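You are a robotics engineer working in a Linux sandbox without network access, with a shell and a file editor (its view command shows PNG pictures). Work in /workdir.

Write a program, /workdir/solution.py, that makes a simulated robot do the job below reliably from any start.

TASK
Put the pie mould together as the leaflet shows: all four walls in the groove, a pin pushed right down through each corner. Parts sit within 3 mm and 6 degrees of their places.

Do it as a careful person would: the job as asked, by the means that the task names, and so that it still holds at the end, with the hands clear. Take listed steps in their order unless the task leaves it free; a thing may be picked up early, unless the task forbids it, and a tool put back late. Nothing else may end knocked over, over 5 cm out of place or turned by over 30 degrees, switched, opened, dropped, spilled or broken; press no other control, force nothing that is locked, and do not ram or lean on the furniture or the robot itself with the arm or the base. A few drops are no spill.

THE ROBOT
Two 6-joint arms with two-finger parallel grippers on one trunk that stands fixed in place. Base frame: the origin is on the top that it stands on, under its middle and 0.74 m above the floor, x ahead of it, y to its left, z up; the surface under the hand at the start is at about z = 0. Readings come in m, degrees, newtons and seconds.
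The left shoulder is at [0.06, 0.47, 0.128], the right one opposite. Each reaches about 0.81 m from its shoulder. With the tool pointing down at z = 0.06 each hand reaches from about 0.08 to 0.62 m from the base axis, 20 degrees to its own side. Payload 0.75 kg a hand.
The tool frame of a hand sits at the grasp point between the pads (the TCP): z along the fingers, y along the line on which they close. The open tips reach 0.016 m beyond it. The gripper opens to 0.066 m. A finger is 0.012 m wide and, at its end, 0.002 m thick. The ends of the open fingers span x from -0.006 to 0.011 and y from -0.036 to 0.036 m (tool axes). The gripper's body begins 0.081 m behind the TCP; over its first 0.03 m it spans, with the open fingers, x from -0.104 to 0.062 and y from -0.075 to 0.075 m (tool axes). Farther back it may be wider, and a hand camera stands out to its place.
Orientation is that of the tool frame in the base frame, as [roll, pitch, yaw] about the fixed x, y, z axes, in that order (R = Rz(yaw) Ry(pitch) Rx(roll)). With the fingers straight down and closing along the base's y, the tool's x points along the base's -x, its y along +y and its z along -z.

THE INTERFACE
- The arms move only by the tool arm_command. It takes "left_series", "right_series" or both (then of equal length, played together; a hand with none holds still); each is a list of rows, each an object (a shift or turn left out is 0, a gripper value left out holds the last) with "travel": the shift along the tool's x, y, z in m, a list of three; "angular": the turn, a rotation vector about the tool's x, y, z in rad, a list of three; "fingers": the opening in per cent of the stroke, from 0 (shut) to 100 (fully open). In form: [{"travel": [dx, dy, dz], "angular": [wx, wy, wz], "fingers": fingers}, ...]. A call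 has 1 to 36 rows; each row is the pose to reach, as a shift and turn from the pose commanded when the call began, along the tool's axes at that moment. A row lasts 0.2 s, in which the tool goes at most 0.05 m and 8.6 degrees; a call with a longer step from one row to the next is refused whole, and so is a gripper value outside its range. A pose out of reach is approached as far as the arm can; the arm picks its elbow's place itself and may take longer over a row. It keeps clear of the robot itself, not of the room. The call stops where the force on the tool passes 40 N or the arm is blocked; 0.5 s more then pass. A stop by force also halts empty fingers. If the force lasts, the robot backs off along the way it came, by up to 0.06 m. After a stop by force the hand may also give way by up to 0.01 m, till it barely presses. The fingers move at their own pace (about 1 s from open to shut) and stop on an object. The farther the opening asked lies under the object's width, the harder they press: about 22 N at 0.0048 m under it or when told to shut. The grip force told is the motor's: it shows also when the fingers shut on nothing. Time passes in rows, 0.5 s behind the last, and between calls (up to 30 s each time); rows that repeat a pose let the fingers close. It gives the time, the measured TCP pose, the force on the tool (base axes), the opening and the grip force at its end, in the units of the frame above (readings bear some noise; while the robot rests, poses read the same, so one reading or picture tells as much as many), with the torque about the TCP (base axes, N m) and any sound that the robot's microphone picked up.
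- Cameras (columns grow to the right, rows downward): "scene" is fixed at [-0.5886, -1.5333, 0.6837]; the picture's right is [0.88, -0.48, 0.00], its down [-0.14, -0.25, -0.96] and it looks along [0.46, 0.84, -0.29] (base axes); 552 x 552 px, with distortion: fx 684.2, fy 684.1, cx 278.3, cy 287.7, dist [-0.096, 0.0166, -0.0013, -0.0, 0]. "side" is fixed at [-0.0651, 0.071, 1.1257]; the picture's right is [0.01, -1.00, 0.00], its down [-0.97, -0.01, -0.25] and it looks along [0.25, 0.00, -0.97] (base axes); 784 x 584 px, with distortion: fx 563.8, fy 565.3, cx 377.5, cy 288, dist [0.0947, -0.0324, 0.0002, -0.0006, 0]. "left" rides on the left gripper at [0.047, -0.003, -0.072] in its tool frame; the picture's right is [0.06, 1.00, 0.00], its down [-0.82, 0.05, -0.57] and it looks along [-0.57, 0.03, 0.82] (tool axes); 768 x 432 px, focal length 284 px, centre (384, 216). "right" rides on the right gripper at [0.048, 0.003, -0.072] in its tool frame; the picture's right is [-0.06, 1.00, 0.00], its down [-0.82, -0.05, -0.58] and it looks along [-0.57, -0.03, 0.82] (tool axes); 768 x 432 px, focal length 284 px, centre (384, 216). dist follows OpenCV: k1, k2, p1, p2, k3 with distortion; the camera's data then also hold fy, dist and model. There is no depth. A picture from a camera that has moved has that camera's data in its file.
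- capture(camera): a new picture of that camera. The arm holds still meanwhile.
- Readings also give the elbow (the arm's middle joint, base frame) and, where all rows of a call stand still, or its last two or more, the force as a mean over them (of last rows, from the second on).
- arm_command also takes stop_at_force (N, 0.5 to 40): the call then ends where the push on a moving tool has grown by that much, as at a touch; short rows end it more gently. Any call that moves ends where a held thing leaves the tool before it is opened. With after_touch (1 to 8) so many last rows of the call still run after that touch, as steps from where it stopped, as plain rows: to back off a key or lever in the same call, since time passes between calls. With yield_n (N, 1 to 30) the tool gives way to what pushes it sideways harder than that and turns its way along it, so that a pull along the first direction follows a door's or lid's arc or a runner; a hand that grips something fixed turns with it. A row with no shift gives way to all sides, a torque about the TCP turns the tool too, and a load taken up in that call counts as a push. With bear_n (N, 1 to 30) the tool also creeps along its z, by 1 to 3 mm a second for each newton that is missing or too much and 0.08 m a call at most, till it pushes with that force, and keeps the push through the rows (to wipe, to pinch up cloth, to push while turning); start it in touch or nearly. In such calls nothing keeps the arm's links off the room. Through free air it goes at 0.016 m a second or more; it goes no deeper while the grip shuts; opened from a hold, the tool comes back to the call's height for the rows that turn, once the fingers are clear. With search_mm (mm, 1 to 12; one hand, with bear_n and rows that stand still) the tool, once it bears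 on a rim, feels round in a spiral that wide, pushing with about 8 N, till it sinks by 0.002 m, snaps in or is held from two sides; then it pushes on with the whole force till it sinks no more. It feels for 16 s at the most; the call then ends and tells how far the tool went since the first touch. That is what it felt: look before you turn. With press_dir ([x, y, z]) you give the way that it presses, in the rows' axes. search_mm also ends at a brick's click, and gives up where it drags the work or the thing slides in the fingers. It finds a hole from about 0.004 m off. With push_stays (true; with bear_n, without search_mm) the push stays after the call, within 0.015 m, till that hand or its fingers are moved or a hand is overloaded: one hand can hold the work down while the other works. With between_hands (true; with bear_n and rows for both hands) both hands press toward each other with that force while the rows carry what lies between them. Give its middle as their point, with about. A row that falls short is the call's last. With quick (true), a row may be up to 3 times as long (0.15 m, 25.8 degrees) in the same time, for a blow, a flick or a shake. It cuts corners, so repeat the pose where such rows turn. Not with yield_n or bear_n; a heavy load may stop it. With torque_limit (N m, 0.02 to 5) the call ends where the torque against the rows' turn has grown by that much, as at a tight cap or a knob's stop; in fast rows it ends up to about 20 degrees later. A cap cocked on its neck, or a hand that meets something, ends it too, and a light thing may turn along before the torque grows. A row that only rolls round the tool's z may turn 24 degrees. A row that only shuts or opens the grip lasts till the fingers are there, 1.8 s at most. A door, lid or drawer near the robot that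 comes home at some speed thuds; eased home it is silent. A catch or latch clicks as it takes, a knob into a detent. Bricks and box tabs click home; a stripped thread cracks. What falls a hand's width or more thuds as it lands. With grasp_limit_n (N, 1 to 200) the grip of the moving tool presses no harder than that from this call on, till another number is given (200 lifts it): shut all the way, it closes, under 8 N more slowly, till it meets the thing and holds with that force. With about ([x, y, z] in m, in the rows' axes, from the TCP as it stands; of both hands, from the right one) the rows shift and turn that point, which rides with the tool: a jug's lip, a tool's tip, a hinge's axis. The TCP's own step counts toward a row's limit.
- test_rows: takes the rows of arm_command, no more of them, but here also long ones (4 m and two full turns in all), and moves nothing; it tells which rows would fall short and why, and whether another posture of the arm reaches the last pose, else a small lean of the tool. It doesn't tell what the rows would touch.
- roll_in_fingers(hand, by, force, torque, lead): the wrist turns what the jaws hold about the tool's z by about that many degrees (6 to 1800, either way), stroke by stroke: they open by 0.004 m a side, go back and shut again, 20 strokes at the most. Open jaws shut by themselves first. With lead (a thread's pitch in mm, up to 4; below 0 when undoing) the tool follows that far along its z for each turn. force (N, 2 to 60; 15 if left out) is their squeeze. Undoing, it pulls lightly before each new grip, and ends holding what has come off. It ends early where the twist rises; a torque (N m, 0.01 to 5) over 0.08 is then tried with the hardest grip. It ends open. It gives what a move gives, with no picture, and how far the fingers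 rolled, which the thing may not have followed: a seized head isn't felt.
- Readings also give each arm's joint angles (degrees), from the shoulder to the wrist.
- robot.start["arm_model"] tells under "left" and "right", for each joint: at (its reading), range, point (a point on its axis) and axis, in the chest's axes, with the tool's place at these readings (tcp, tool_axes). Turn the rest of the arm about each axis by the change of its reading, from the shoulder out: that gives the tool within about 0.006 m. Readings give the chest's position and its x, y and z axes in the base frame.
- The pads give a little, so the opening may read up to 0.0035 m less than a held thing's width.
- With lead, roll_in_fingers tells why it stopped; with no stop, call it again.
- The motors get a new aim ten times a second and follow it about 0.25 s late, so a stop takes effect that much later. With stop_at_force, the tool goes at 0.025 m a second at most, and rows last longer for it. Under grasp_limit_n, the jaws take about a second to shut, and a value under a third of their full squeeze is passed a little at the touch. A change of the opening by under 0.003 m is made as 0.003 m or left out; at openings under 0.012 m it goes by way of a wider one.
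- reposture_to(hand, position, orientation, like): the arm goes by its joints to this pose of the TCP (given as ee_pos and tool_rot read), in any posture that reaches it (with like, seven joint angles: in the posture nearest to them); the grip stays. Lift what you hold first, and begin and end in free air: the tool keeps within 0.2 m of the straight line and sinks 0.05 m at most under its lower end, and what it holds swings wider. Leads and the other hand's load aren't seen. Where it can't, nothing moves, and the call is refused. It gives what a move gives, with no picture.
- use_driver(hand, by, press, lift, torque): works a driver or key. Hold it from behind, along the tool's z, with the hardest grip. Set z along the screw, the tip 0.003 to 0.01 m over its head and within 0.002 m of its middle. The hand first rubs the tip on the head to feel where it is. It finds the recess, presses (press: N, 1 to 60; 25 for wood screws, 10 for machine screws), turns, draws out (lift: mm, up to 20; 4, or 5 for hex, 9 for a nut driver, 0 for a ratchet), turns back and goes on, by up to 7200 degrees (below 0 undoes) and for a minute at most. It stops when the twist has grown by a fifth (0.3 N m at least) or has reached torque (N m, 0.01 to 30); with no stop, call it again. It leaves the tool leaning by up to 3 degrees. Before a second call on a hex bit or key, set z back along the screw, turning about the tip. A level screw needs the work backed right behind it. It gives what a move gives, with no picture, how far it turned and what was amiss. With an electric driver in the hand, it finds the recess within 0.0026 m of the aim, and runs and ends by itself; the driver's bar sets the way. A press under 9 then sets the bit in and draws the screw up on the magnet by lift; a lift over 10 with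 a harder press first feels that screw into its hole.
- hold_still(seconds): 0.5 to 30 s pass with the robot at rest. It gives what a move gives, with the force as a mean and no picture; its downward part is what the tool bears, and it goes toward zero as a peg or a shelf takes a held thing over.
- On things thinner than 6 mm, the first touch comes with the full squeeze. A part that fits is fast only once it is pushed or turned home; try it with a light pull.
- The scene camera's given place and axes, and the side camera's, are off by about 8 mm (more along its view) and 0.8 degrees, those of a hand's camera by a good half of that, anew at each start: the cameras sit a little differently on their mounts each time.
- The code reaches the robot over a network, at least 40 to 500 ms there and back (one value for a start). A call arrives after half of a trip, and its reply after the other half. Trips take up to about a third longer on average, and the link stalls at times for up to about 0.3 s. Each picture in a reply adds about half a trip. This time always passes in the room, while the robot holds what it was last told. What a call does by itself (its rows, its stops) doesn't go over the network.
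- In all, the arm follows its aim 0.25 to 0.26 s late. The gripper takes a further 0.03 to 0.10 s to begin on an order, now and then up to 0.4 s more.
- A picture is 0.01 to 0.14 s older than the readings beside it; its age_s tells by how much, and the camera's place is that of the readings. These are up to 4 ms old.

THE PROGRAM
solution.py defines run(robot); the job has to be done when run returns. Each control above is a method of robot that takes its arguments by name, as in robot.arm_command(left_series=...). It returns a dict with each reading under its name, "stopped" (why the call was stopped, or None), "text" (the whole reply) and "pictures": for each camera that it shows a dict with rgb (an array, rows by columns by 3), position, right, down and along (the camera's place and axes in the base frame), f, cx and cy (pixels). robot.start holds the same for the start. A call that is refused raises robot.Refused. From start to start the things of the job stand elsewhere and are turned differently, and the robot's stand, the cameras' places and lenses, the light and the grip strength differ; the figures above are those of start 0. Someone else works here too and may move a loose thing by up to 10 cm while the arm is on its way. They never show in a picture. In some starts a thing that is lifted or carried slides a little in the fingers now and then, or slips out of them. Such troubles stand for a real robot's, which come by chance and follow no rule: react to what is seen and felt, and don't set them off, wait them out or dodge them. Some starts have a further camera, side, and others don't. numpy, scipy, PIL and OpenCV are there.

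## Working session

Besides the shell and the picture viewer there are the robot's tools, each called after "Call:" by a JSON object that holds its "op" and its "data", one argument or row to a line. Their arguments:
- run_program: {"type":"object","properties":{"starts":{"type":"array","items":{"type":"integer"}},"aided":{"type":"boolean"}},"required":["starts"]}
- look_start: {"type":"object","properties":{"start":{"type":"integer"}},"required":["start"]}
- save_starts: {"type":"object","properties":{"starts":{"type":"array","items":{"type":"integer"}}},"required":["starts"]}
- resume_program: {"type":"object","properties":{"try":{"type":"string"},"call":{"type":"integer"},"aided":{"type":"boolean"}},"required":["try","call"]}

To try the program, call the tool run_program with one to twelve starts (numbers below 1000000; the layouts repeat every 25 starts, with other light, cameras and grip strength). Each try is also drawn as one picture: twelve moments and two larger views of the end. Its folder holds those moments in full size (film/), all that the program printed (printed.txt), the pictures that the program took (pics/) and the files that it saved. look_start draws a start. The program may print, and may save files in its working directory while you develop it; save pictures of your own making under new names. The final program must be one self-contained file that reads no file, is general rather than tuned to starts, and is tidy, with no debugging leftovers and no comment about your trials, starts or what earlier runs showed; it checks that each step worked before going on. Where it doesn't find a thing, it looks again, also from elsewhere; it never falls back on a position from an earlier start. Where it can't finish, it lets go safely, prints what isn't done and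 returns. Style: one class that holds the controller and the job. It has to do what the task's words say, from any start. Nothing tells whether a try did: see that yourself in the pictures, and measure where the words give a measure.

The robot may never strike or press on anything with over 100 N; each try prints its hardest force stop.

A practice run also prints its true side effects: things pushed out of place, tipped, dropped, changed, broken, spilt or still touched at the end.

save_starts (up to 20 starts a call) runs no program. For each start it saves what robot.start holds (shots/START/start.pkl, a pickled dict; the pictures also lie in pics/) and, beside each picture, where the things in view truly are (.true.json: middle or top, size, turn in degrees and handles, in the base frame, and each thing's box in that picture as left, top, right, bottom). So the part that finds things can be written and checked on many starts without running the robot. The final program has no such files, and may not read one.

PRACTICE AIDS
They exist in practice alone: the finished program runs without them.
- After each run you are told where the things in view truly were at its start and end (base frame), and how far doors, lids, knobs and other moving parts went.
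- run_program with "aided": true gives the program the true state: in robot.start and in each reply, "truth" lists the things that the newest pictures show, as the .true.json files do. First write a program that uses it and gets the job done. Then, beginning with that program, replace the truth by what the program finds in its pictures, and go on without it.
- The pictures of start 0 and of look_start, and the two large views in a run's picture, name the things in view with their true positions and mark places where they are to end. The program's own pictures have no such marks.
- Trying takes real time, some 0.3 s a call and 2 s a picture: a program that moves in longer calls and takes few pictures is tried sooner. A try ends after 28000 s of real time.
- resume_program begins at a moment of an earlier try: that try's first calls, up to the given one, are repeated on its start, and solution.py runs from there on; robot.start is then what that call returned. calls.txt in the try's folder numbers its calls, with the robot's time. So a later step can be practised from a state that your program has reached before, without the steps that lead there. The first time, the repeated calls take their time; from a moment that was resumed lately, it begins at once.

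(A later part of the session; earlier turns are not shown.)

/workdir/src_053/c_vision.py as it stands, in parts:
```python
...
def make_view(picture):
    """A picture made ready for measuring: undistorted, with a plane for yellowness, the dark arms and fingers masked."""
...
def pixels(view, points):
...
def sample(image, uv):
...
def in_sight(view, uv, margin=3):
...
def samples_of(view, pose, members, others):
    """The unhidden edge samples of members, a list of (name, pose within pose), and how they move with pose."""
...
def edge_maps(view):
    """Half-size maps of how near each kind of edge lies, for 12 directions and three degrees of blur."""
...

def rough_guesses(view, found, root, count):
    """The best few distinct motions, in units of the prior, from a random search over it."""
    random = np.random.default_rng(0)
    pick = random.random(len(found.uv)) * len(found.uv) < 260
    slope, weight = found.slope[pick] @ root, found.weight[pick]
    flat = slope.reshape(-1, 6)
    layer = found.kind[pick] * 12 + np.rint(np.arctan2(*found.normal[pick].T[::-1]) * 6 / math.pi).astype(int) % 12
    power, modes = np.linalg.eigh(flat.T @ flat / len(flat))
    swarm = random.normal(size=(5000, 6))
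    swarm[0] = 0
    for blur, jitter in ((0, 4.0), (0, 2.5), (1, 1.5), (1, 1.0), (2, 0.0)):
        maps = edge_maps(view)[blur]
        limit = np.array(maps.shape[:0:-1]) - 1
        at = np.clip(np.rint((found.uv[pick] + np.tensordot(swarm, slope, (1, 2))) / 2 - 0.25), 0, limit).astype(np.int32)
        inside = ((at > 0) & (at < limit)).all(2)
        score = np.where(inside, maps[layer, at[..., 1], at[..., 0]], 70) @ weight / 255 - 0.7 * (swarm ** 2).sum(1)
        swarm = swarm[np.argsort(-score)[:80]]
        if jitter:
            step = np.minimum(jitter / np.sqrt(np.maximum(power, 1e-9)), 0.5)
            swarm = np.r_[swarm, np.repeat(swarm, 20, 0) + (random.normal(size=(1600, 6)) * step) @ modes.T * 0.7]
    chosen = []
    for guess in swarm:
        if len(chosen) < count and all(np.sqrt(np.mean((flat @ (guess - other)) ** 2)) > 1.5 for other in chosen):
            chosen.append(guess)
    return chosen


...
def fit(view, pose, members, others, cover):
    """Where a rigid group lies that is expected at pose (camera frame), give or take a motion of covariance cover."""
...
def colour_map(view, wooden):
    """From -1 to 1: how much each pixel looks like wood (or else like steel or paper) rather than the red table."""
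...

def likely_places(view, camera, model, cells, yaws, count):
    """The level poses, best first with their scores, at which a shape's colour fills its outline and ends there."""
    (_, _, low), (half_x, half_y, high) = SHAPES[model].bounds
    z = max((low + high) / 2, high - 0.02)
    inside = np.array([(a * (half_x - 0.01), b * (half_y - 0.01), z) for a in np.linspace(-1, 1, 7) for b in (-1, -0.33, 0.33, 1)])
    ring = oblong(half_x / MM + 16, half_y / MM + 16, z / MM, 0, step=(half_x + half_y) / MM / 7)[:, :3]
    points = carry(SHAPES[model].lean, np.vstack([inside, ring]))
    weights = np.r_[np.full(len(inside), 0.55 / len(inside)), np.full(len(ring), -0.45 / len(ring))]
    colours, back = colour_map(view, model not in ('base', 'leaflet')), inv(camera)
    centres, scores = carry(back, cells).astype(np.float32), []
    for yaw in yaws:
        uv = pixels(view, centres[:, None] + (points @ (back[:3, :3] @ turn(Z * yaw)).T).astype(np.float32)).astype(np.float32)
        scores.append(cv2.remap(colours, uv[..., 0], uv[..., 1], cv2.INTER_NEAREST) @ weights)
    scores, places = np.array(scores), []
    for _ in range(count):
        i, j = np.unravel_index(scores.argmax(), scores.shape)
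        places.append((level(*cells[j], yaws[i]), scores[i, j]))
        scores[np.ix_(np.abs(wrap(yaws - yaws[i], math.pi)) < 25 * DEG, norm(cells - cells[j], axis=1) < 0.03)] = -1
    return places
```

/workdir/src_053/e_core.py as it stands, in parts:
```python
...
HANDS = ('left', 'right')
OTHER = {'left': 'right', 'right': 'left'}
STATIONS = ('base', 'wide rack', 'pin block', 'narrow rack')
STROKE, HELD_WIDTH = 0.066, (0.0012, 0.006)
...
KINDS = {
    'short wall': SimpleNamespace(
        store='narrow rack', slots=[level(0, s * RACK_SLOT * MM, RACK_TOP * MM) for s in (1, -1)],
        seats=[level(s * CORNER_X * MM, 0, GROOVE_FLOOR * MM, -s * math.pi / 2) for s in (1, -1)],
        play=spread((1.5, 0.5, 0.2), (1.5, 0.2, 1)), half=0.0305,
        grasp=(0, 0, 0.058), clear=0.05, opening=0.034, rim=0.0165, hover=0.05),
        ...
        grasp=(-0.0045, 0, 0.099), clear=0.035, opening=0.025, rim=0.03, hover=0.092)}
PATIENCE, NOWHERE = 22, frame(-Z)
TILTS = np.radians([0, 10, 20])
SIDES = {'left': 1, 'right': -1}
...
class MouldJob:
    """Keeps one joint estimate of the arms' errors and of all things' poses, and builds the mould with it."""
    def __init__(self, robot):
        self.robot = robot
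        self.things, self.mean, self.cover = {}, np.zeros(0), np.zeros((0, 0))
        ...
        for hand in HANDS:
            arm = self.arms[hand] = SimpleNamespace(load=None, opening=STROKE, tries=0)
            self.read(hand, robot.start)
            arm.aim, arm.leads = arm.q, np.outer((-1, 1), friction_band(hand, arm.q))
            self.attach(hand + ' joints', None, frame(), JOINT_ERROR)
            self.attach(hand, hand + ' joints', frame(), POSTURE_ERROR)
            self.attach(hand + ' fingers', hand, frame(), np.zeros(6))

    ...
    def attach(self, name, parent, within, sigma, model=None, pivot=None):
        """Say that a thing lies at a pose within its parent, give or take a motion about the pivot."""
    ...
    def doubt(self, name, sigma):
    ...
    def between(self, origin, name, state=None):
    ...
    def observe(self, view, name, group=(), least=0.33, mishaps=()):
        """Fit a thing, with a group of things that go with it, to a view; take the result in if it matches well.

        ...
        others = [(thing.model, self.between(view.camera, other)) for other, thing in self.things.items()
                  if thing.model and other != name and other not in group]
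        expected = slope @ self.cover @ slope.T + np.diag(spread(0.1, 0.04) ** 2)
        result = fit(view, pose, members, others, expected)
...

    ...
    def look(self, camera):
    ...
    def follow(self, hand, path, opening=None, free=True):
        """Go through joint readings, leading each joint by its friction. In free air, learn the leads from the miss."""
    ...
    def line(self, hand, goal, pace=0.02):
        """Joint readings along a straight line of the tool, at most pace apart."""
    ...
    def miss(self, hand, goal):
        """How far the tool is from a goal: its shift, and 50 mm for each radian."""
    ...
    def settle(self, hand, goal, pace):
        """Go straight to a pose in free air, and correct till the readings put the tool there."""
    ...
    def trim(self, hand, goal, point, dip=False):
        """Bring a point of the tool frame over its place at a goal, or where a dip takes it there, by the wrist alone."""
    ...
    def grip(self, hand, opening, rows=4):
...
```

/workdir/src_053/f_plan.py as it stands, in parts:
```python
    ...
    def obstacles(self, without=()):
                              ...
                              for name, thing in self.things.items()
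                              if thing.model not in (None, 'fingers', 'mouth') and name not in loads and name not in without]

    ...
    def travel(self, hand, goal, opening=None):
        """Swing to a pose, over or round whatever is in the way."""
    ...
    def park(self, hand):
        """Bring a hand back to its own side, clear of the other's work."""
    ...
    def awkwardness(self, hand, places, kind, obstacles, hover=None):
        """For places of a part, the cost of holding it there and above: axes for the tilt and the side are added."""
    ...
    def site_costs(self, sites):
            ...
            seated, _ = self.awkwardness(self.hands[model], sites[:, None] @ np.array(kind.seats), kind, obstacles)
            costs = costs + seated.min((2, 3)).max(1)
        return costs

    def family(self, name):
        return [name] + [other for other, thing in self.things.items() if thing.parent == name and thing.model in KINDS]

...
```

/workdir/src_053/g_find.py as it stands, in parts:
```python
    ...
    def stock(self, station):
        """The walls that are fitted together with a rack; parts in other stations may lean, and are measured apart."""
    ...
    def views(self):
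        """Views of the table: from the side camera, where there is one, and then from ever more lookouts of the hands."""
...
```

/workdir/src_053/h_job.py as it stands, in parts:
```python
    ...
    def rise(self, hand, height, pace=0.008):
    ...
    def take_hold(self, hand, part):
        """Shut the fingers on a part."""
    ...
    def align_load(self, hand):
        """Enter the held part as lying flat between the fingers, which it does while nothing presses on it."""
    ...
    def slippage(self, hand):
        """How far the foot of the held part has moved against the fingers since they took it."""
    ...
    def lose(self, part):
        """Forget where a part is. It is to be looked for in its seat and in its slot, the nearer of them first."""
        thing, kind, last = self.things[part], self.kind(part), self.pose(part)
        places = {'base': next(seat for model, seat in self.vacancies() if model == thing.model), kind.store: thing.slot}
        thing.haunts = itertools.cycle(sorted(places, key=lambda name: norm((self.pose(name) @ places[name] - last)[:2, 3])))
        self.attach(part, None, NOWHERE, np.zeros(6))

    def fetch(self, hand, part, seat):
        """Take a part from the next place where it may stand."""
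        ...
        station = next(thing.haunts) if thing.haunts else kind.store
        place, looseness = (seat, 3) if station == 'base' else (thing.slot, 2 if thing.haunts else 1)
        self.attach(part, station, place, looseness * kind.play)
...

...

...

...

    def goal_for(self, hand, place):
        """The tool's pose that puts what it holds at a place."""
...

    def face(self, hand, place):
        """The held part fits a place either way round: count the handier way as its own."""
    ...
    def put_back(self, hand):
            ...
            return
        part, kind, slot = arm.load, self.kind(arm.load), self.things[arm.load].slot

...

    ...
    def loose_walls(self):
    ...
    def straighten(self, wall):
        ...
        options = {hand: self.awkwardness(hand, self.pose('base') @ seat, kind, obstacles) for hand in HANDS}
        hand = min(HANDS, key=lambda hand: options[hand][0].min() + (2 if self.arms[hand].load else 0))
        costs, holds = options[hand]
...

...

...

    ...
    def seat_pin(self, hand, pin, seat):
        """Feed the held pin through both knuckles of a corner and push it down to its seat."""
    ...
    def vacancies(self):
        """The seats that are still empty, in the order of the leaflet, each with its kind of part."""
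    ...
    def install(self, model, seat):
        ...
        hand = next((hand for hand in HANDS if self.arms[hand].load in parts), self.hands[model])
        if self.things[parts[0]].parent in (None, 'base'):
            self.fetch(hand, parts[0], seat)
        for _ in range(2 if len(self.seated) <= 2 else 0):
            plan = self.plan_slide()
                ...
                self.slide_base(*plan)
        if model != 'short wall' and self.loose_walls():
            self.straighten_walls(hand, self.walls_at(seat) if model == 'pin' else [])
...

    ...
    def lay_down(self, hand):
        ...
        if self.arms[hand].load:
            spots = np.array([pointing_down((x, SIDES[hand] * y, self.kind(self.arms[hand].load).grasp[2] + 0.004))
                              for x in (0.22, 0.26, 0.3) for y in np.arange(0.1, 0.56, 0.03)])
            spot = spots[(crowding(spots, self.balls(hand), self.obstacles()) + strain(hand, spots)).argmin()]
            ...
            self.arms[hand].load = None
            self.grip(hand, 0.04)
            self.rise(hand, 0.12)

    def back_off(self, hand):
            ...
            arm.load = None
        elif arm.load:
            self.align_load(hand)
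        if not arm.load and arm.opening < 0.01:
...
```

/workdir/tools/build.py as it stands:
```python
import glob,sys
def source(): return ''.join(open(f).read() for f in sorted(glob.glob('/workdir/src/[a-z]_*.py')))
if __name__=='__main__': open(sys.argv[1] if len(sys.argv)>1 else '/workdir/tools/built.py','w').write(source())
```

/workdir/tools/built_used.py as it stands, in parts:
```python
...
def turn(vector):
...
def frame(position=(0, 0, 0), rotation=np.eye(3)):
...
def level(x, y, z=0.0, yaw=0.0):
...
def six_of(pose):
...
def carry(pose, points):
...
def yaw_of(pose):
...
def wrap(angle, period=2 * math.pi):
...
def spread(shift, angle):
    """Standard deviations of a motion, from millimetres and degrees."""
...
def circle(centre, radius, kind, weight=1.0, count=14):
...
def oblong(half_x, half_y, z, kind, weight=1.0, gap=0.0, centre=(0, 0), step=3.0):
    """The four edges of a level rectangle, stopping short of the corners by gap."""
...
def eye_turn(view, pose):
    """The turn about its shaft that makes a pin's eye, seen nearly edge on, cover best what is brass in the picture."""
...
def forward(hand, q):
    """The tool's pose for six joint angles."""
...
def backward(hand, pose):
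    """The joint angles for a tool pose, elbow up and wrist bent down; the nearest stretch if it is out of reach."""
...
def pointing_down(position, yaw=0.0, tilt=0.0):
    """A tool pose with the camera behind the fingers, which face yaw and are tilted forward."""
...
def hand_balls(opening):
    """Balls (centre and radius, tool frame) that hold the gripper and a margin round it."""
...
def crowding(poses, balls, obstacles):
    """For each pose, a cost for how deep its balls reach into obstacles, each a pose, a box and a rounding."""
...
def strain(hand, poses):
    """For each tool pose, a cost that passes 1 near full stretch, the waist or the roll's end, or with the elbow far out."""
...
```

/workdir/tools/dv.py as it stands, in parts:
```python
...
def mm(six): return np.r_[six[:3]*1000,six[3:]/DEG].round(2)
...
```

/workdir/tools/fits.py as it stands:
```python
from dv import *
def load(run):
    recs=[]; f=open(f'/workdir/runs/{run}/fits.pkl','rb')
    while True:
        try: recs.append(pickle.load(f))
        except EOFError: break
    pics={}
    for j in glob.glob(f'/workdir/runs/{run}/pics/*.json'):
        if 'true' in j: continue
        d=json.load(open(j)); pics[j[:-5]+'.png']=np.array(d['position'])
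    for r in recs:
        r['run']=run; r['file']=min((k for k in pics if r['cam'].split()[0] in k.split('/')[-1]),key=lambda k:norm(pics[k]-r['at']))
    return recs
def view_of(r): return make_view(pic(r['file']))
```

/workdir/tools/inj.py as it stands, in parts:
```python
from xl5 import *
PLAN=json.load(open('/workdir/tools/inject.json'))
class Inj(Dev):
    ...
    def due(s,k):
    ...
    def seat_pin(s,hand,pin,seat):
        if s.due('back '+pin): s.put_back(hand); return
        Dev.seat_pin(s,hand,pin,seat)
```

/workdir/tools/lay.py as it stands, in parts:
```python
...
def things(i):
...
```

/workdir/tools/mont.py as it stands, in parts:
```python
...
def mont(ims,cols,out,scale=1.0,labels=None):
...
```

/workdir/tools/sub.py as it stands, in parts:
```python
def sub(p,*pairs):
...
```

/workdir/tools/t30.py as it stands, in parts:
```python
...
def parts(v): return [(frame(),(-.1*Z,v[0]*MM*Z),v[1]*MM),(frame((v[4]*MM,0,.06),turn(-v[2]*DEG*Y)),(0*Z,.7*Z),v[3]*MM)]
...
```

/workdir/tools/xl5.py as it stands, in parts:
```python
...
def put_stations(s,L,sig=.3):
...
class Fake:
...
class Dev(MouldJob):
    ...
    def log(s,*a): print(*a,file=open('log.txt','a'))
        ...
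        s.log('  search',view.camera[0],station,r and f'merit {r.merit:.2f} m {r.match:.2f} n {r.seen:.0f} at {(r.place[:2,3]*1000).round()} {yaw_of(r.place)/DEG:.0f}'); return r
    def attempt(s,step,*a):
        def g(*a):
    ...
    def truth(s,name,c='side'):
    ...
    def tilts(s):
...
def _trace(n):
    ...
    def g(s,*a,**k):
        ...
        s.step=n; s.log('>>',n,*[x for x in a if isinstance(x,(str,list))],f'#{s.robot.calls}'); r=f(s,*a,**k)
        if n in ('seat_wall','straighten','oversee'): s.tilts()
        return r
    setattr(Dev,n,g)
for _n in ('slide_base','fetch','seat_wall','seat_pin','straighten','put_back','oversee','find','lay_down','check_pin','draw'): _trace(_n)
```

```bash
cd /workdir && cat > tools/p1.py <<'E'
import sys; sys.path.insert(0,'/workdir/tools')
from sub import sub
open('src/c_vision.py','a').write('''

def likely_falls(view, camera, model, scene):
    """The best few level poses, with their scores, at which a lying part follows edges and has only table or known things round it."""
    known, steel, back, shape = np.zeros_like(view.blocked), colour_map(view, False), inv(camera), SHAPES[model]
    for name, pose in scene:
        corners = carry(pose, list(itertools.product(*SHAPES[name].bounds.T)))
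        if corners[:, 2].min() > 0.03:
            cv2.fillConvexPoly(known, cv2.convexHull(pixels(view, corners).astype(np.int32)), 1)
    strange = np.maximum(steel, colour_map(view, True)).clip(0) * (1 - cv2.dilate(known, np.ones((7, 7), np.uint8)))
    yellow = np.clip(view.image[..., 3] + 50, 0, 255).astype(np.uint8)
    own = cv2.dilate(cv2.subtract(yellow, cv2.medianBlur(yellow, 15)), np.ones((7, 7), np.uint8)) > 12 if model == 'lying pin' else steel > 0
    cells = np.array([(x, y, 0.012) for x in np.arange(-0.1, 0.6, 0.006) for y in np.arange(-0.62, 0.62, 0.006)])
    uv = pixels(view, carry(back, cells))
    cells = cells[in_sight(view, uv) & (sample(own.astype(np.uint8), uv[None])[0] > 0)]
    if not len(cells):
        return []
    maps, rows, (half_x, half_y, _) = edge_maps(view)[0], shape.edges[::len(shape.edges) // 50], shape.bounds[1] / MM
    inside = oblong(half_x * 0.6, half_y * 0.6, 0, 0, step=(half_x + half_y) / 7)[:, :3]
    ring = oblong(half_x + 14, half_y + 14, 0, 0, step=(half_x + half_y) / 6)[:, :3]
    centres, yaws, scores = carry(back, cells)[:, None], np.radians(np.arange(0, 360, 7.5)), []
    for yaw in yaws:
        uv, ahead, within, around = (pixels(view, centres + points @ (back[:3, :3] @ turn(Z * yaw)).T)
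                                     for points in (rows[:, :3], rows[:, :3] + 1e-5 * np.cross(Z, rows[:, 6:9]), inside, ring))
        layer = rows[:, 9].astype(int) * 12 + np.rint(np.arctan2((ahead - uv)[..., 0], (uv - ahead)[..., 1]) * 6 / math.pi).astype(int) % 12
        plain = (np.minimum(sample(steel, within), 0.5).mean(1) - 0.5) * (model != 'lying pin')
        scores.append(edge_scores(maps, layer, uv) @ rows[:, 10] / rows[:, 10].sum() + 0.5 * (plain - sample(strange, around).mean(1)))
    return best_places(np.array(scores), cells, yaws, 6, 0.015, 2 * math.pi)
''')
sub('src/c_vision.py',
("""        maps = edge_maps(view)[blur]
        limit = np.array(maps.shape[:0:-1]) - 1
        at = np.clip(np.rint((found.uv[pick] + np.tensordot(swarm, slope, (1, 2))) / 2 - 0.25), 0, limit).astype(np.int32)
        inside = ((at > 0) & (at < limit)).all(2)
        score = np.where(inside, maps[layer, at[..., 1], at[..., 0]], 70) @ weight / 255 - 0.7 * (swarm ** 2).sum(1)
""","""        uv = found.uv[pick] + np.tensordot(swarm, slope, (1, 2))
        score = edge_scores(edge_maps(view)[blur], layer, uv) @ weight - 0.7 * (swarm ** 2).sum(1)
"""),
("def rough_guesses(",'''def edge_scores(maps, layer, uv):
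    """From 0 to 1, how near an edge of each sample's kind and direction lies to its pixel."""
    limit = np.array(maps.shape[:0:-1]) - 1
    at = np.clip(np.rint(uv / 2 - 0.25), 0, limit).astype(np.int32)
    return np.where(((at > 0) & (at < limit)).all(-1), maps[layer, at[..., 1], at[..., 0]], 70) / 255


def rough_guesses('''),
("""    scores, places = np.array(scores), []
    for _ in range(count):
        i, j = np.unravel_index(scores.argmax(), scores.shape)
        places.append((level(*cells[j], yaws[i]), scores[i, j]))
        scores[np.ix_(np.abs(wrap(yaws - yaws[i], math.pi)) < 25 * DEG, norm(cells - cells[j], axis=1) < 0.03)] = -1
    return places
""","""    return best_places(np.array(scores), cells, yaws, count, 0.03, math.pi)
"""),
("def likely_places(",'''def best_places(scores, cells, yaws, count, apart, period):
    """The level poses at the highest peaks of scores over yaws and cells, each with its score."""
    places = []
    for _ in range(count):
        i, j = np.unravel_index(scores.argmax(), scores.shape)
        places.append((level(*cells[j], yaws[i]), scores[i, j]))
        scores[np.ix_(np.abs(wrap(yaws - yaws[i], period)) < 25 * DEG, norm(cells - cells[j], axis=1) < apart)] = -1
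    return places


def likely_places('''))
sub('src/e_core.py',
("PATIENCE, NOWHERE =","""
# For each kind of part lying on its side: its upright frame, the tool's poses that pinch it by a knuckle's ends or by the
# shaft, its width there and the fingers' opening round it.
LYING = {'lying ' + model: SimpleNamespace(
    upright=frame(-WALL_HEIGHT / 2 * MM * Y, turn(-X * math.pi / 2)), width=(high - low) * MM, opening=0.052,
    pinches=[pointing_down(np.array([s * (half - 1), (low + high - WALL_HEIGHT) / 2, 10.5]) * MM, (1 + s) * math.pi / 2) for s in (1, -1)])
    for model, (half, low, high) in (('short wall', SHORT_KNUCKLES), ('long wall', LONG_KNUCKLES))}
LYING['lying pin'] = SimpleNamespace(upright=frame(-(PIN_EYE + EYE_RADIUS) / 2 * MM * Y, turn(-X * math.pi / 2)), width=0.0035,
                                     opening=0.022, pinches=[pointing_down((0, -0.005, 0.0095), math.pi / 2)])
PATIENCE, NOWHERE ="""),
("if thing.model and other != name and other not in group]","if thing.model and other != name and other not in group and name not in LYING]"))
sub('src/f_plan.py',
("(None, 'fingers', 'mouth') and","(None, 'fingers', 'mouth', *LYING) and"),
("""            costs = costs + seated.min((2, 3)).max(1)
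""","""            costs = costs + seated.min((2, 3)).max(1)
        for hand in filter(self.stands_in, HANDS):
            costs = costs + 3 * self.seat_costs(hand, sites)[0].min(1)
"""),
("    def family(self, name):",'''    def stands_in(self, hand):
        """Whether a hand holds a part that is the other hand's work, and whose store it cannot reach."""
        load = self.arms[hand].load
        return bool(load) and self.hands[self.things[load].model] != hand

    def seat_costs(self, hand, sites):
        """For poses of the base, how hard it is for a hand to bring what it holds to each empty seat; and those seats."""
        model, obstacles = self.things[self.arms[hand].load].model, self.obstacles(self.family('base'))
        seats = [seat for other, seat in self.vacancies() if other == model]
        return self.awkwardness(hand, sites[:, None] @ np.array(seats), KINDS[model], obstacles)[0].min((2, 3)), seats

    def choose_pinch(self, model):
        """The hand and its pose on a lying part that are the least awkward."""
        def cost(option):
            hand, low = option[0], self.pose(model) @ option[1]
            poses = np.array([low, frame(0.06 * Z) @ low])
            return (strain(hand, poses) + crowding(poses, hand_balls(LYING[model].opening), self.obstacles())).sum()

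        return min(itertools.product(HANDS, LYING[model].pinches), key=cost)

    def plan_meeting(self, giver):
        """Where to hold out a pinched part, leaning toward the other hand, and that hand's usual grasp on it."""
        part, side, obstacles = self.arms[giver].load, SIDES[giver], self.obstacles()
        pinch, lean = self.between(part, giver), turn(X * side * 42 * DEG) @ turn(Z * (1 + side) * math.pi / 2)
        places = np.array([frame((x, side * 0.03, 0.17), lean) for x in np.arange(0.14, 0.25, 0.02)])
        holds = np.array([way @ pointing_down(self.kind(part).grasp) for way in (frame(), HALF_TURN)])
        given, taken, balls = places @ pinch, places[:, None] @ holds, hand_balls(0.05)
        costs = (strain(giver, given) + crowding(given, balls, obstacles))[:, None] - 10 * norm((holds - pinch)[:, :3, 3], axis=1)
        costs = costs + strain(OTHER[giver], taken) + crowding(taken, balls, obstacles) + 3 * np.abs(places[:, :1, 3] - 0.2)
        place, hold = np.unravel_index(costs.argmin(), costs.shape)
        return given[place], holds[hold]

    def family(self, name):'''))
open('src/g_find.py','a').write('''
    def spot_fallen(self, view, model):
        """Enter a lying part where it best fits the edges of a view that known things leave unexplained; tell whether it does."""
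        for station in STATIONS:
            self.observe(view, station, self.stock(station), 0.45)
        camera, best = self.pose(view.camera), (0.8 if model == 'lying pin' else 1.15, None)
        scene = [(self.things[name].model, self.between(view.camera, name)) for station in STATIONS for name in self.family(station)]
        for uv in samples_of(view, frame(), scene, []).uv:
            cv2.circle(view.blocked, uv.astype(int).tolist(), 2, 1, -1)
        view.maps = None
        for place, score in likely_falls(view, camera, model, scene):
            ray = inv(place)[:3] @ camera[:, 3]
            depth = np.r_[ray / ray[2], 0, 0, 0] * 0.015
            cover = np.diag(spread((4, 4, 0.5), (8, 8, 4)) ** 2) + np.outer(depth, depth)
            result = fit(view, inv(camera) @ place, [(model, frame())], [], cover)
            if score + result.match > best[0] and result.seen > 0.2 * SHAPES[model].edges[:, 10].sum():
                best = score + result.match, camera @ result.pose
        self.attach(model, None, NOWHERE if best[1] is None else best[1], spread((12, 12, 10), 7), model)
        return best[1] is not None

    def find_fallen(self, model):
        """Look the table over for a lying part, and make sure of it from close by; tell the hand above it and its pinch."""
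        turns = [(level(0, 0, 0, quarter * math.pi / 2), np.zeros(6)) for quarter in (1, 2, 3)]
        for view in itertools.islice(self.views(), 12):
            for attempt in range(3 if self.spot_fallen(view, model) else 0):
                hand, pinch = self.choose_pinch(model)
                goal = frame(0.13 * Z) @ self.pose(model) @ pinch
                if attempt and self.miss(hand, goal) < 0.04:
                    return hand, pinch
                self.park(OTHER[hand])
                self.travel(hand, goal, LYING[model].opening)
                if not self.observe(self.look(hand), model, least=0.45, mishaps=turns).good:
                    break
        raise RuntimeError(f'no {model} is to be seen')
''')
sub('src/h_job.py',
("It is to be looked for in its seat and in its slot, the nearer of them first.","It is to be looked for in its seat and its slot, the nearer first, and then anywhere."),
("""        thing.haunts = itertools.cycle(sorted(places, key=lambda name: norm((self.pose(name) @ places[name] - last)[:2, 3])))
""","""        nearest = sorted(places, key=lambda name: norm((self.pose(name) @ places[name] - last)[:2, 3]))
        thing.haunts = itertools.cycle([*nearest, 'table'])
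"""),
("""        place, looseness = (seat, 3)""","""        if station == 'table':
            thing.misses += 1
            return self.pick_up(part)
        place, looseness = (seat, 3)"""),
("    def goal_for(self, hand, place):",'''    def pick_up(self, part):
        """Find a part that has fallen, and lift it as it lies."""
        model = 'lying ' + self.things[part].model
        hand, pinch = self.find_fallen(model)
        arm, lying = self.arms[hand], LYING[model]
        for height in (0.07, 0.03, 0.01):
            self.settle(hand, self.pose(model) @ frame(height * Z) @ pinch, 0.008)
            if not self.observe(self.look(hand), model, least=0.35).good and height > 0.02:
                raise RuntimeError(f'what lies there is not {part}')
        goal, within = self.pose(model) @ pinch, inv(pinch) @ lying.upright
        self.trim(hand, goal @ frame(-0.01 * Z), 0.012 * Z)
        self.follow(hand, self.line(hand, goal, 0.003), free=False)
        self.grip(hand, 0, 7)
        if not max(lying.width - 0.005, HELD_WIDTH[0]) < arm.width < lying.width + 0.003:
            self.grip(hand, lying.opening)
            raise RuntimeError(f'the fingers missed {part}')
        arm.load = part
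        self.attach(part, hand, within, spread(2, (4, 4, 12)), pivot=frame(rotation=within[:3, :3]))
        self.rise(hand, 0.17)

    def crosswise(self, hand):
        """Whether a hand holds a part as it picked it off the table."""
        return bool(self.arms[hand].load) and abs(self.between(hand, self.arms[hand].load)[1, 1]) < 0.5

    def hand_over(self, giver):
        """Hold out a part that was picked off the table, for the other hand to take by its top."""
        taker, part, kind = OTHER[giver], self.arms[giver].load, self.kind(self.arms[giver].load)
        meeting, hold = self.plan_meeting(giver)
        self.park(taker)
        self.travel(giver, meeting)
        self.doubt(part, spread(4, 4))
        self.travel(taker, self.pose(part) @ frame(0.09 * Z) @ hold, kind.opening)
        for back in (0.05, 0.004, 0.0):
            if not self.observe(self.look(taker), part, least=0.3).good and back:
                raise RuntimeError(f'{part} is not to be seen in the {giver} hand')
            self.settle(taker, self.pose(part) @ frame(back * Z) @ hold, 0.008)
        self.grip(taker, 0, 6)
        leaver = giver if HELD_WIDTH[0] < self.arms[taker].width < HELD_WIDTH[1] else taker
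        self.arms[leaver].load = None
        self.grip(leaver, self.arms[leaver].width + 0.022)
        if leaver == giver:
            self.take_hold(taker, part)
        self.follow(leaver, self.line(leaver, self.pose(leaver) @ frame(-0.07 * Z), 0.008))
        self.park(leaver)
        if leaver == taker:
            raise RuntimeError(f'the {taker} hand missed {part}')

    def goal_for(self, hand, place):'''),
("""        part, kind, slot = arm.load,""","""        if self.stands_in(hand) or self.crosswise(hand):
            raise RuntimeError(f'{arm.load} cannot be put back as it is held')
        part, kind, slot = arm.load,"""),
("(2 if self.arms[hand].load else 0))","2 * bool(self.arms[hand].load) + 50 * self.stands_in(hand))"),
("""        arm = self.arms[hand]
        if arm.load not in parts or arm.tries >= (2 if self.slippage(hand) > 0.008 else 5):
""","""        if arm.load not in parts or arm.tries >= (2 if self.slippage(hand) > 0.008 else 5) and not self.stands_in(hand):
"""),
("""        if self.things[parts[0]].parent in (None, 'base'):
            self.fetch(hand, parts[0], seat)
""","""        arm = self.arms[hand]
        if self.crosswise(hand):
            return self.hand_over(hand)
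        if self.things[parts[0]].parent in (None, 'base') and arm.load not in parts:
            return self.fetch(hand, parts[0], seat)
"""),
("""        if model != 'short wall' and self.loose_walls():""","""        if self.stands_in(hand):
            costs, seats = self.seat_costs(hand, self.pose('base')[None])
            seat = seats[costs.argmin()]
        if model != 'short wall' and self.loose_walls():"""),
("""            spots = np.array([pointing_down((x, SIDES[hand] * y, self.kind(self.arms[hand].load).grasp[2] + 0.004))
""","""            height = 0.018 if self.crosswise(hand) else self.kind(self.arms[hand].load).grasp[2] + 0.004
            spots = np.array([pointing_down((x, SIDES[hand] * y, height))
"""),
("""            self.grip(hand, 0.04)
            self.rise(hand, 0.12)""","""            self.grip(hand, 0.05)
            self.rise(hand, 0.12)"""),
("""        elif arm.load:
            self.align_load(hand)""","""        elif arm.load and not self.crosswise(hand):
            self.align_load(hand)"""))
sub('tools/xl5.py',("'check_pin','draw')","'check_pin','draw','pick_up','hand_over')"),
("    def attempt(s,step,*a):","""    def spot_fallen(s,view,model):
        r=MouldJob.spot_fallen(s,view,model); s.log('  SPOT',view.camera[0],model,r,mm(six_of(s.pose(model))).round() if r else ''); return r
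    def attempt(s,step,*a):"""),
("        if n in ('seat_wall','straighten','oversee'): s.tilts()","        if n in ('seat_wall','straighten','oversee'): s.tilts()\n        if n in ('pick_up','hand_over'): s.look('scene'); s.log('DONE',n,s.robot.calls)"))
open('tools/inj.py','a').write('''    def drop(s,hand,part,seat):
        if not s.due('drop '+part): return
        k=s.kind(part); rnd=np.random.default_rng(s.robot.calls); s.face(hand,s.pose('base')@frame(.03*Z)@seat)
        a,b=s.pose(hand),s.goal_for(hand,frame(k.hover*Z)@s.pose('base')@seat); u=rnd.uniform(.15,.85)
        s.park(OTHER[hand]); s.travel(hand,forward(hand,backward(hand,a)*(1-u)+backward(hand,b)*u))
        A=s.arms[hand]; A.load=None; s.grip(hand,.02); s.rise(hand,.03); s.grip(hand,0); A.load=part
        s.log('FALLEN',[t for t in s.truth('') if t[3]>10]); s.grip(hand,0)
    def seat_wall(s,hand,wall,seat):
        s.drop(hand,wall,seat); Dev.seat_wall(s,hand,wall,seat)
''')
sub('tools/inj.py',("        Dev.seat_pin(s,hand,pin,seat)","        s.drop(hand,pin,seat); Dev.seat_pin(s,hand,pin,seat)"))
import json
json.dump({str(k):[f'drop short wall {1+k%2}',f'drop long wall {1+k//2%2}',f'drop pin {1+k%4}'] for k in range(170,260)},open('tools/inject.json','w'))
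E
python tools/p1.py; cd tools; cat > t_f2.py <<'E'
from inj import *
s=MouldJob(Fake(0)); put_stations(s,0)
for g in HANDS:
  for m in KINDS:
    L=LYING['lying '+m]
    for p in L.pinches:
        part=m+' 0'; s.arms[g].load=part; s.attach(part,g,inv(p)@L.upright,np.zeros(6)); a,h=s.plan_meeting(g); t=a@s.between(g,part)@h
        print(g,m,s.crosswise(g),a[:3,3].round(2),(backward(g,a)/DEG).round(),t[:3,3].round(2),(backward(OTHER[g],t)/DEG).round()); s.arms[g].load=None; s.attach(part,None,NOWHERE,np.zeros(6))
S=pickle.load(open('/workdir/runs/041_start106/shots.pkl','rb'))
for cam,p,_,st in S[:2]:
    s.things,s.mean,s.cover,s.arms=pickle.loads(st)
    for t in s.things.values(): t.misses=0
    for m in LYING:
        v=make_view(p); v.camera=cam; t0=time.time(); print(m,s.spot_fallen(v,m),mm(six_of(s.pose(m))),s.choose_pinch(m)[0],time.time()-t0)
E
python t_f2.py
```

```text
left short wall True [0.16 0.02 0.2 ] [-71.  -4. 114. -31.  28. -49.] [ 0.2  -0.01  0.21] [ 67.   1. 102.  24.  40.  54.]
left short wall True [0.24 0.02 0.2 ] [-60.   1. 108. -41.  35. 147.] [ 0.2  -0.01  0.21] [ 67.   1. 102.  24.  40.  54.]
left long wall True [ 0.11 -0.    0.22] [-81.  -4. 108. -13.  29. -73.] [ 0.25 -0.01  0.21] [  60.    5.   97.   29.   44. -135.]
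left long wall True [ 0.29 -0.    0.22] [-55.   9.  92. -39.  44. 145.] [ 0.15 -0.01  0.21] [ 75.  -2. 106.  17.  37.  65.]
left pin True [0.2  0.01 0.21] [-66.  -0. 107. -34.  33.  46.] [ 0.2  -0.04  0.24] [ 66.  -5. 103.  23.  45.  55.]
right short wall True [ 0.24 -0.02  0.2 ] [  60.    1.  108.   41.   35. -147.] [0.2  0.01 0.21] [-67.   1. 102. -24.  40. -54.]
right short wall True [ 0.16 -0.02  0.2 ] [ 71.  -4. 114.  31.  28.  49.] [0.2  0.01 0.21] [-67.   1. 102. -24.  40. -54.]
right long wall True [0.29 0.   0.22] [  55.    9.   92.   39.   44. -145.] [0.15 0.01 0.21] [-75.  -2. 106. -17.  37. -65.]
right long wall True [0.11 0.   0.22] [ 81.  -4. 108.  13.  29.  73.] [0.25 0.01 0.21] [-60.   5.  97. -29.  44. 135.]
right pin True [ 0.2  -0.01  0.21] [ 66.  -0. 107.  34.  33. -46.] [0.2  0.04 0.24] [-66.  -5. 103. -23.  45. -55.]
lying short wall True [ 278.76 -214.46   13.24   -6.7     2.78 -100.48] right 2.249544382095337
lying long wall True [ 271.71 -268.99   -1.11    4.86   -0.46   81.02] right 2.515336513519287
lying pin True [197.73 162.34  14.93  -0.28  -2.45 172.05] left 2.020920515060425
lying short wall True [ 151.67   31.65   10.67    1.41    8.48 -116.34] right 3.460268020629883
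lying long wall True [ 266.94 -249.18   18.96    6.01    3.82   80.87] right 3.660660743713379
lying pin True [199.99 164.35  11.11  -1.4    1.2  173.01] left 1.9197382926940918
```

Call:
{"op": "run_program", "data": {
  "starts": [170],
  "aided": true
}}

```text
start 170: the program ran to its end; ended at 1874 s after 935 calls; force stops 0; side effects: none; picture: runs/055_start170/film.png
truly, at the start (base frame, m): mould base middle [0.268, 0.069, 0.007], turned -106.0 degrees; short mould wall middle [0.227, -0.17, 0.052], turned -76.0 degrees; long mould wall middle [0.034, 0.254, 0.052], turned -101.0 degrees; short mould wall middle [0.285, -0.156, 0.052], turned -76.0 degrees; long mould wall middle [0.093, 0.242, 0.052], turned -101.0 degrees; corner pin middle [0.07, -0.138, 0.058], turned -77.0 degrees; corner pin middle [0.077, -0.182, 0.058], turned -77.0 degrees; corner pin middle [0.088, -0.226, 0.058], turned -77.0 degrees; corner pin middle [0.099, -0.272, 0.058], turned -77.0 degrees; narrow rack middle [0.256, -0.163, 0.015], turned -76.0 degrees; leaflet middle [0.489, 0.149, 0.133], turned -92.0 degrees; pin block middle [0.084, -0.205, 0.018], turned -77.0 degrees; wide rack middle [0.064, 0.248, 0.015], turned -101.0 degrees
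truly, at the end (base frame, m): mould base middle [0.144, -0.016, 0.007], turned -76.0 degrees; short mould wall middle [0.123, 0.074, 0.044], turned -167.0 degrees; long mould wall middle [0.107, -0.024, 0.044], turned -77.0 degrees; short mould wall middle [0.166, -0.105, 0.044], turned -166.0 degrees; long mould wall middle [0.18, -0.007, 0.044], turned 104.0 degrees; corner pin middle [0.129, -0.113, 0.058], turned -80.0 degrees; corner pin middle [0.158, 0.083, 0.058], turned 105.0 degrees; corner pin middle [0.201, -0.096, 0.058], turned -77.0 degrees; corner pin middle [0.086, 0.065, 0.058], turned -76.0 degrees; wide rack middle [0.063, 0.251, 0.015], turned -102.0 degrees; narrow rack middle [0.253, -0.165, 0.015], turned -76.0 degrees; pin block middle [0.084, -0.211, 0.018], turned -76.0 degrees; leaflet middle [0.489, 0.149, 0.133], turned -92.0 degrees
Setback: short wall 1 has slipped out of the fingers.
Setback: short wall 1 is not to be seen in the base.
Setback: short wall 1 is not to be seen in the narrow rack.
Setback: long wall 2 has slipped out of the fingers.
Setback: long wall 2 is not to be seen in the wide rack.
Setback: the fingers missed long wall 2.
Setback: pin 1 has missed the lower knuckle.
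Setback: pin 3 has slipped out of the fingers.
Setback: pin 3 is not to be seen in the base.
Setback: pin 3 is not to be seen in the pin block.
Setback: pin 3 is not to be seen in the right hand.
Setback: pin 1 is not home in its corner.
Setback: pin 3 is not home in its corner.
Setback: pin 1 is not home in its corner.
Setback: pin 1 is not home in its corner.
Setback: pin 1 is not home in its corner.
The mould is together.
```

```bash
cd /workdir; cat > tools/rec.sh <<'E'
#!/bin/bash
# recovery part of a log
awk '/^FALLEN/{print} /^>> (pick_up|hand_over)/{p=1} /^>> (fetch|seat_|slide|oversee|straighten|park|lay|check)/{p=0} p' /workdir/runs/$1/log.txt | grep -v -E "^truth|^    f |o[0-9]+ . (base|wide rack|pin block|narrow rack)" | sed 's/  */ /g' | cut -c1-150
E
chmod +x tools/rec.sh; tools/rec.sh 055_start170; grep -A12 ">> check_pin" runs/055_start170/log.txt | grep -E "REL|SETBACK|mouth|>> check" | sed 's/  */ /g' | cut -c1-100 | head -5; cd tools; python - <<'E'
from dv import *
fs=sorted(glob.glob('/workdir/runs/055_start170/pics/*scene.png'))
mont([cv2.imread(f)[150:400,100:450] for f in fs[-6:]],3,'/workdir/view/a.png',1.3)
E
```

```text
FALLEN [('short', [0.177, 0.03, 0.016], -155.0, 88)]
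>> pick_up short wall 1 #70
 SPOT s lying short wall True [175. 34. 13. -0. 10. 26.]
 o19 l lying short wall m 0.62 n 152 |x| 1.4 d [ 2.5 -0.2 6.4 -1.5 -8.7 0.5] 
 o20 l lying short wall m 0.58 n 142 |x| 1.6 d [ 0.3 -0.1 0.9 -0.1 0.7 0.1] 
 o21 l lying short wall m 0.43 n 121 |x| 1.4 d [ 0.6 0.1 0.7 -0. 0.4 -0.2] 
 o22 l lying short wall m 0.47 n 110 |x| 2.4 d [ 0.3 0.4 1.1 0.2 0.8 -0.1] 
 trim [-0.4 0.2 -5. -0.1 -0.5 0.2]
 grip l (0, 7) 0.0346 [0.6 0. 2.8]
DONE pick_up 87
>> hand_over left #87
 o23 r short wall 1 m 0.69 n 83 |x| 1.4 d [ 0.9 5. 0.8 2.2 -0.7 4.4] 
 o24 r short wall 1 m 0.63 n 84 |x| 0.9 d [ 0.7 -0.3 -0.3 0.1 0. 0. ] 
 o25 r short wall 1 m 0.54 n 89 |x| 0.8 d [ 0.2 -0.1 -0.1 0.1 0.3 0. ] 
 grip r (0, 6) 0.0019 [-1.1 -4.5 0.3]
 grip l (0.0566,) 0.0562 [ 0.8 -2.4 0.1]
 grip r (0, 6) 0.0019 [-0.2 -2.8 -0.7]
DONE hand_over 106
FALLEN [('long ', [0.06, 0.116, 0.009], -170.0, 84)]
>> pick_up long wall 2 #269
 SPOT s lying long wall True [ 60. 119. 16. 5. 6. 13.]
 o63 l lying long wall m 0.75 n 177 |x| 1.4 d [ 3.6 1.2 -4.5 1.6 -8.4 -2.1] 
 o64 l lying long wall m 0.67 n 179 |x| 1.3 d [ 0.3 -0. 0.8 -0.3 -0.7 0.1] 
 o65 l lying long wall m 0.68 n 171 |x| 2.1 d [ 0.4 -0. -0.2 -0.8 0.6 0.1] 
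 o66 l lying long wall m 0.71 n 160 |x| 0.9 d [-0.1 -0.5 0.4 0.1 0. 0. ] 
 trim [-0.1 0.2 -2.1 -0.2 -0.1 -0.1]
 grip l (0, 7) 0.0338 [ 0.3 -0.1 5.6]
DONE pick_up 285
>> hand_over left #285
 o67 r long wall 2 m 0.65 n 147 |x| 1.0 d [ 0.5 7.8 -0.3 -2.4 -2. 4.7] 
 o68 r long wall 2 m 0.63 n 155 |x| 0.5 d [ 0.3 0.5 -0.5 0.4 -0.2 0.2] 
 o69 r long wall 2 m 0.55 n 130 |x| 0.4 d [-0.3 0.4 0.1 0.1 -0. -0.1] 
 grip r (0, 6) 0.0023 [-1.4 -2.7 -0.7]
 grip l (0.055799999999999995,) 0.0559 [-0.4 0.2 -0.5]
 grip r (0, 6) 0.0023 [ 0. -1.1 -0.2]
DONE hand_over 301
FALLEN [('corne', [0.129, 0.017, 0.018], -158.0, 87)]
>> pick_up pin 3 #501
 SPOT s lying pin True [132. 22. 13. 0. -1. 23.]
 o134 r lying pin m 0.51 n 81 |x| 0.4 d [-1.2 1.5 2.7 1.1 -0.6 0.4] 
 o135 r lying pin m 0.43 n 79 |x| 0.8 d [-0. 0.6 2.8 -1.5 -0.6 0. ] 
 o136 r lying pin m 0.43 n 88 |x| 1.0 d [ 0.2 1.4 -1.2 -0.4 -3.2 -0.3] 
 o137 r lying pin m 0.48 n 96 |x| 0.9 d [ 0.6 -0.4 0.5 0.1 -0.7 -0.2] 
 trim [-0.7 -0.3 -3.8 -0.4 -0.1 -0.1]
 grip r (0, 7) 0.0027 [-1.5 0.7 10.9]
DONE pick_up 521
>> hand_over right #521
 o138 l pin 3 m 0.49 n 70 |x| 0.6 d [-0.7 0.5 -1.7 0.8 0.4 -5.4] 
 o139 l pin 3 m 0.29 n 69 |x| 0.8 d [ 0.6 -0.5 -0.3 0. -0.1 -0.7] BAD
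!! SETBACK pin 3 is not to be seen in the right hand #526
>> hand_over right #527
 o140 l pin 3 m 0.55 n 68 |x| 0.4 d [-0.4 -0.2 -1. -0.1 1.2 0.1] 
 o141 l pin 3 m 0.36 n 67 |x| 1.7 d [-2.4 0.7 -0.8 0.3 0.7 -0.2] 
 o142 l pin 3 m 0.21 n 78 |x| 1.1 d [ 0.4 -0. 2.5 0. -0.4 -0.1] BAD
 grip l (0, 6) 0.003 [ 0.8 -0.7 1.6]
 grip r (0.0247,) 0.0243 [-1.2 -2.4 -0.3]
 grip l (0, 6) 0.0027 [-1.1 1.2 0.3]
DONE hand_over 546
>> check_pin right pin 1 #412
REL pin 1 [ 0. -0.2 -0.5 0.1 -0. 0.2]
 o106 r mouth m 0.27 n 25 |x| 0.3 d [ 0.6 0.8 0. -0. 0. -0. ] BAD
>> check_pin right pin 2 #455
REL pin 2 [ 0.2 -0.3 0.2 -0.1 0.1 -0.3]
```

```bash
cd /workdir && awk '/^>> check_pin/{p=1} /^>> (fetch|seat_|slide|oversee|straighten)/{p=0} p' runs/055_start170/log.txt | grep -E "REL|SETBACK|mouth|>> check|^truth" | python -c "
import sys,re
for l in sys.stdin:
    if l.startswith('truth'): T=eval(l[l.index('['):]); print('   T',[(t[1],t[2],t[3]) for t in T if t[0]=='corne' and t[1][1]<-.1][:2], [t[2] for t in T if t[0]=='mould'])
    elif 'BAD' not in l: print(re.sub(' +',' ',l.rstrip())[:90])
" | tail -n +5; grep -E "^>> seat_pin" runs/055_start170/log.txt | tr '\n' ' '
```

```text
>> check_pin left pin 3 #572
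REL pin 3 [-0.4 -0.1 2. -0. -0.3 -4.3]
 o156 l mouth m 0.48 n 22 |x| 0.2 d [-1. 0.1 0. -0. -0. -0. ]
>> check_pin right pin 4 #620
REL pin 4 [ 0.4 -0.7 0.9 0.4 0.2 0.1]
 o173 r mouth m 0.48 n 21 |x| 0.5 d [ 2.1 -0.2 0. 0. 0. -0. ]
>> check_pin right pin 1 #626
REL pin 1 [-0. -0.8 -0.1 0.5 -0. -3.7]
!! SETBACK pin 1 is not home in its corner #632
   T [([0.131, -0.114, 0.058], -76.0, 1)] [-76.0]
>> check_pin right pin 1 #676
REL pin 1 [-0.1 -0.6 0.5 0.3 -0. -3.9]
 o194 r mouth m 0.52 n 23 |x| 0.3 d [ 0.2 -1.2 -0. 0. 0. 0. ]
>> check_pin right pin 2 #683
REL pin 2 [-0.1 -0.4 0.1 -0.1 -0. 0. ]
 o198 r mouth m 0.44 n 21 |x| 0.3 d [ 0.5 1.1 0. -0. 0. -0. ]
>> check_pin right pin 3 #689
REL pin 3 [-0.5 0. -1.6 -0. -0.3 -5.4]
!! SETBACK pin 3 is not home in its corner #695
   T [([0.13, -0.115, 0.058], -77.0, 0)] [-76.0]
>> check_pin right pin 3 #737
REL pin 3 [-0. 0. -0.2 -0.1 -0. -0.5]
>> check_pin right pin 2 #743
REL pin 2 [ 0.4 0. 1.7 -0.3 0.3 -1.7]
>> check_pin right pin 4 #749
REL pin 4 [ 0.3 -0.2 0.8 -0.1 0.2 -0.6]
 o227 r mouth m 0.49 n 19 |x| 0.2 d [ 0.7 0.2 0. 0. 0. -0. ]
>> check_pin right pin 1 #755
REL pin 1 [-0.2 -0.3 0.5 0. -0.1 -2.6]
 o231 r mouth m 0.47 n 16 |x| 0.2 d [ 0.8 -0.4 0. 0. 0. -0. ]
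!! SETBACK pin 1 is not home in its corner #761
   T [([0.13, -0.114, 0.058], -77.0, 0)] [-76.0]
>> check_pin right pin 1 #802
REL pin 1 [-0.2 -0.3 -0. 0.1 -0.1 -2.6]
!! SETBACK pin 1 is not home in its corner #808
   T [([0.13, -0.114, 0.058], -78.0, 0)] [-76.0]
>> check_pin right pin 1 #849
REL pin 1 [-0.1 -0.4 0.3 0.1 -0. -3.4]
!! SETBACK pin 1 is not home in its corner #857
   T [([0.129, -0.114, 0.058], -79.0, 1)] [-76.0]
>> check_pin right pin 1 #907
REL pin 1 [-0.2 -0. 0.5 0.1 -0.1 -3.3]
 o282 r mouth m 0.47 n 20 |x| 0.6 d [ 1.4 -2. 0. 0. 0. -0. ]
>> check_pin right pin 2 #913
REL pin 2 [ 0.4 -0.2 0.5 -0.1 0.2 -0.3]
 o286 r mouth m 0.46 n 21 |x| 0.5 d [ 1.7 1. 0. -0. 0. -0. ]
>> check_pin right pin 4 #919
REL pin 4 [ 0.4 0.3 1.6 -0.3 0.3 -3.4]
>> check_pin right pin 3 #925
REL pin 3 [-0.1 -0.1 -0.4 0.1 -0.1 0.6]
 o294 r mouth m 0.44 n 23 |x| 0.1 d [-0.2 0.1 -0. 0. -0. -0. ]
   T [([0.129, -0.113, 0.058], -80.0, 1)] [-76.0]
>> seat_pin right pin 1 #350 >> seat_pin right pin 1 #383 >> seat_pin right pin 2 #435 >> seat_pin left pin 3 #546 >> seat_pin right pin 4 #597 >> seat_pin right pin 1 #652 >> seat_pin right pin 3 #712 >> seat_pin right pin 1 #777 >> seat_pin right pin 1 #827 >> seat_pin right pin 1 #883 
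```

View /workdir/view/a.png

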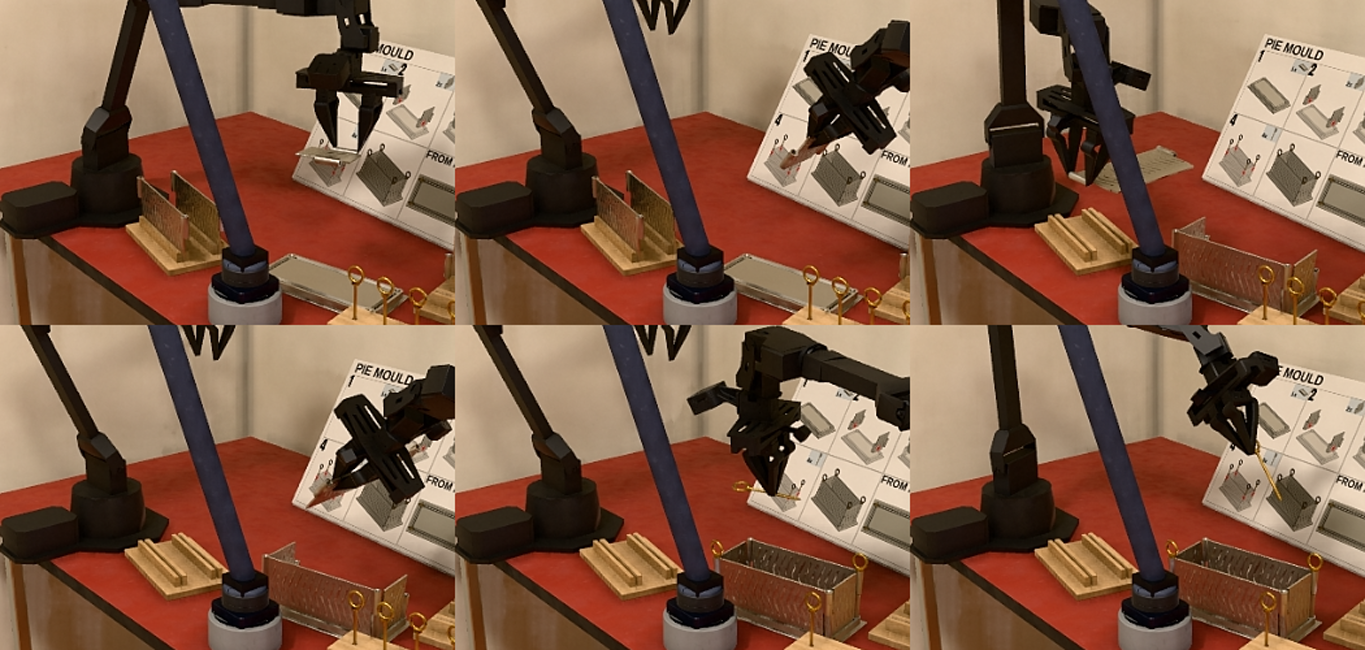

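```bash
cd /workdir/tools && python - <<'E'
from fits import *
R=[r for r in load('055_start170') if r['step']=='check_pin' and r['name'] in('pin 1','pin 3')]
ims=[];lab=[]
for r in R:
    v=view_of(r); b=[q for m,q in r['others'] if m=='base'][0]; e=wrap(yaw_of(inv(b)@r['result']),math.pi)/DEG; t=eye_turn(v,r['result'])/DEG
    u=pixels(v,carry(r['result'],PIN_EYE*MM*Z)).astype(int); ims.append(cv2.resize(cv2.imread(r['file'])[u[1]-50:u[1]+50,u[0]-25:u[0]+25],None,fx=2.5,fy=2.5,interpolation=cv2.INTER_CUBIC)); lab.append(f'{r["name"][-1]} {e:.0f} {e+t:.0f}')
mont(ims,11,'/workdir/view/a.png',1,lab)
E
```

```text
(no output)
```

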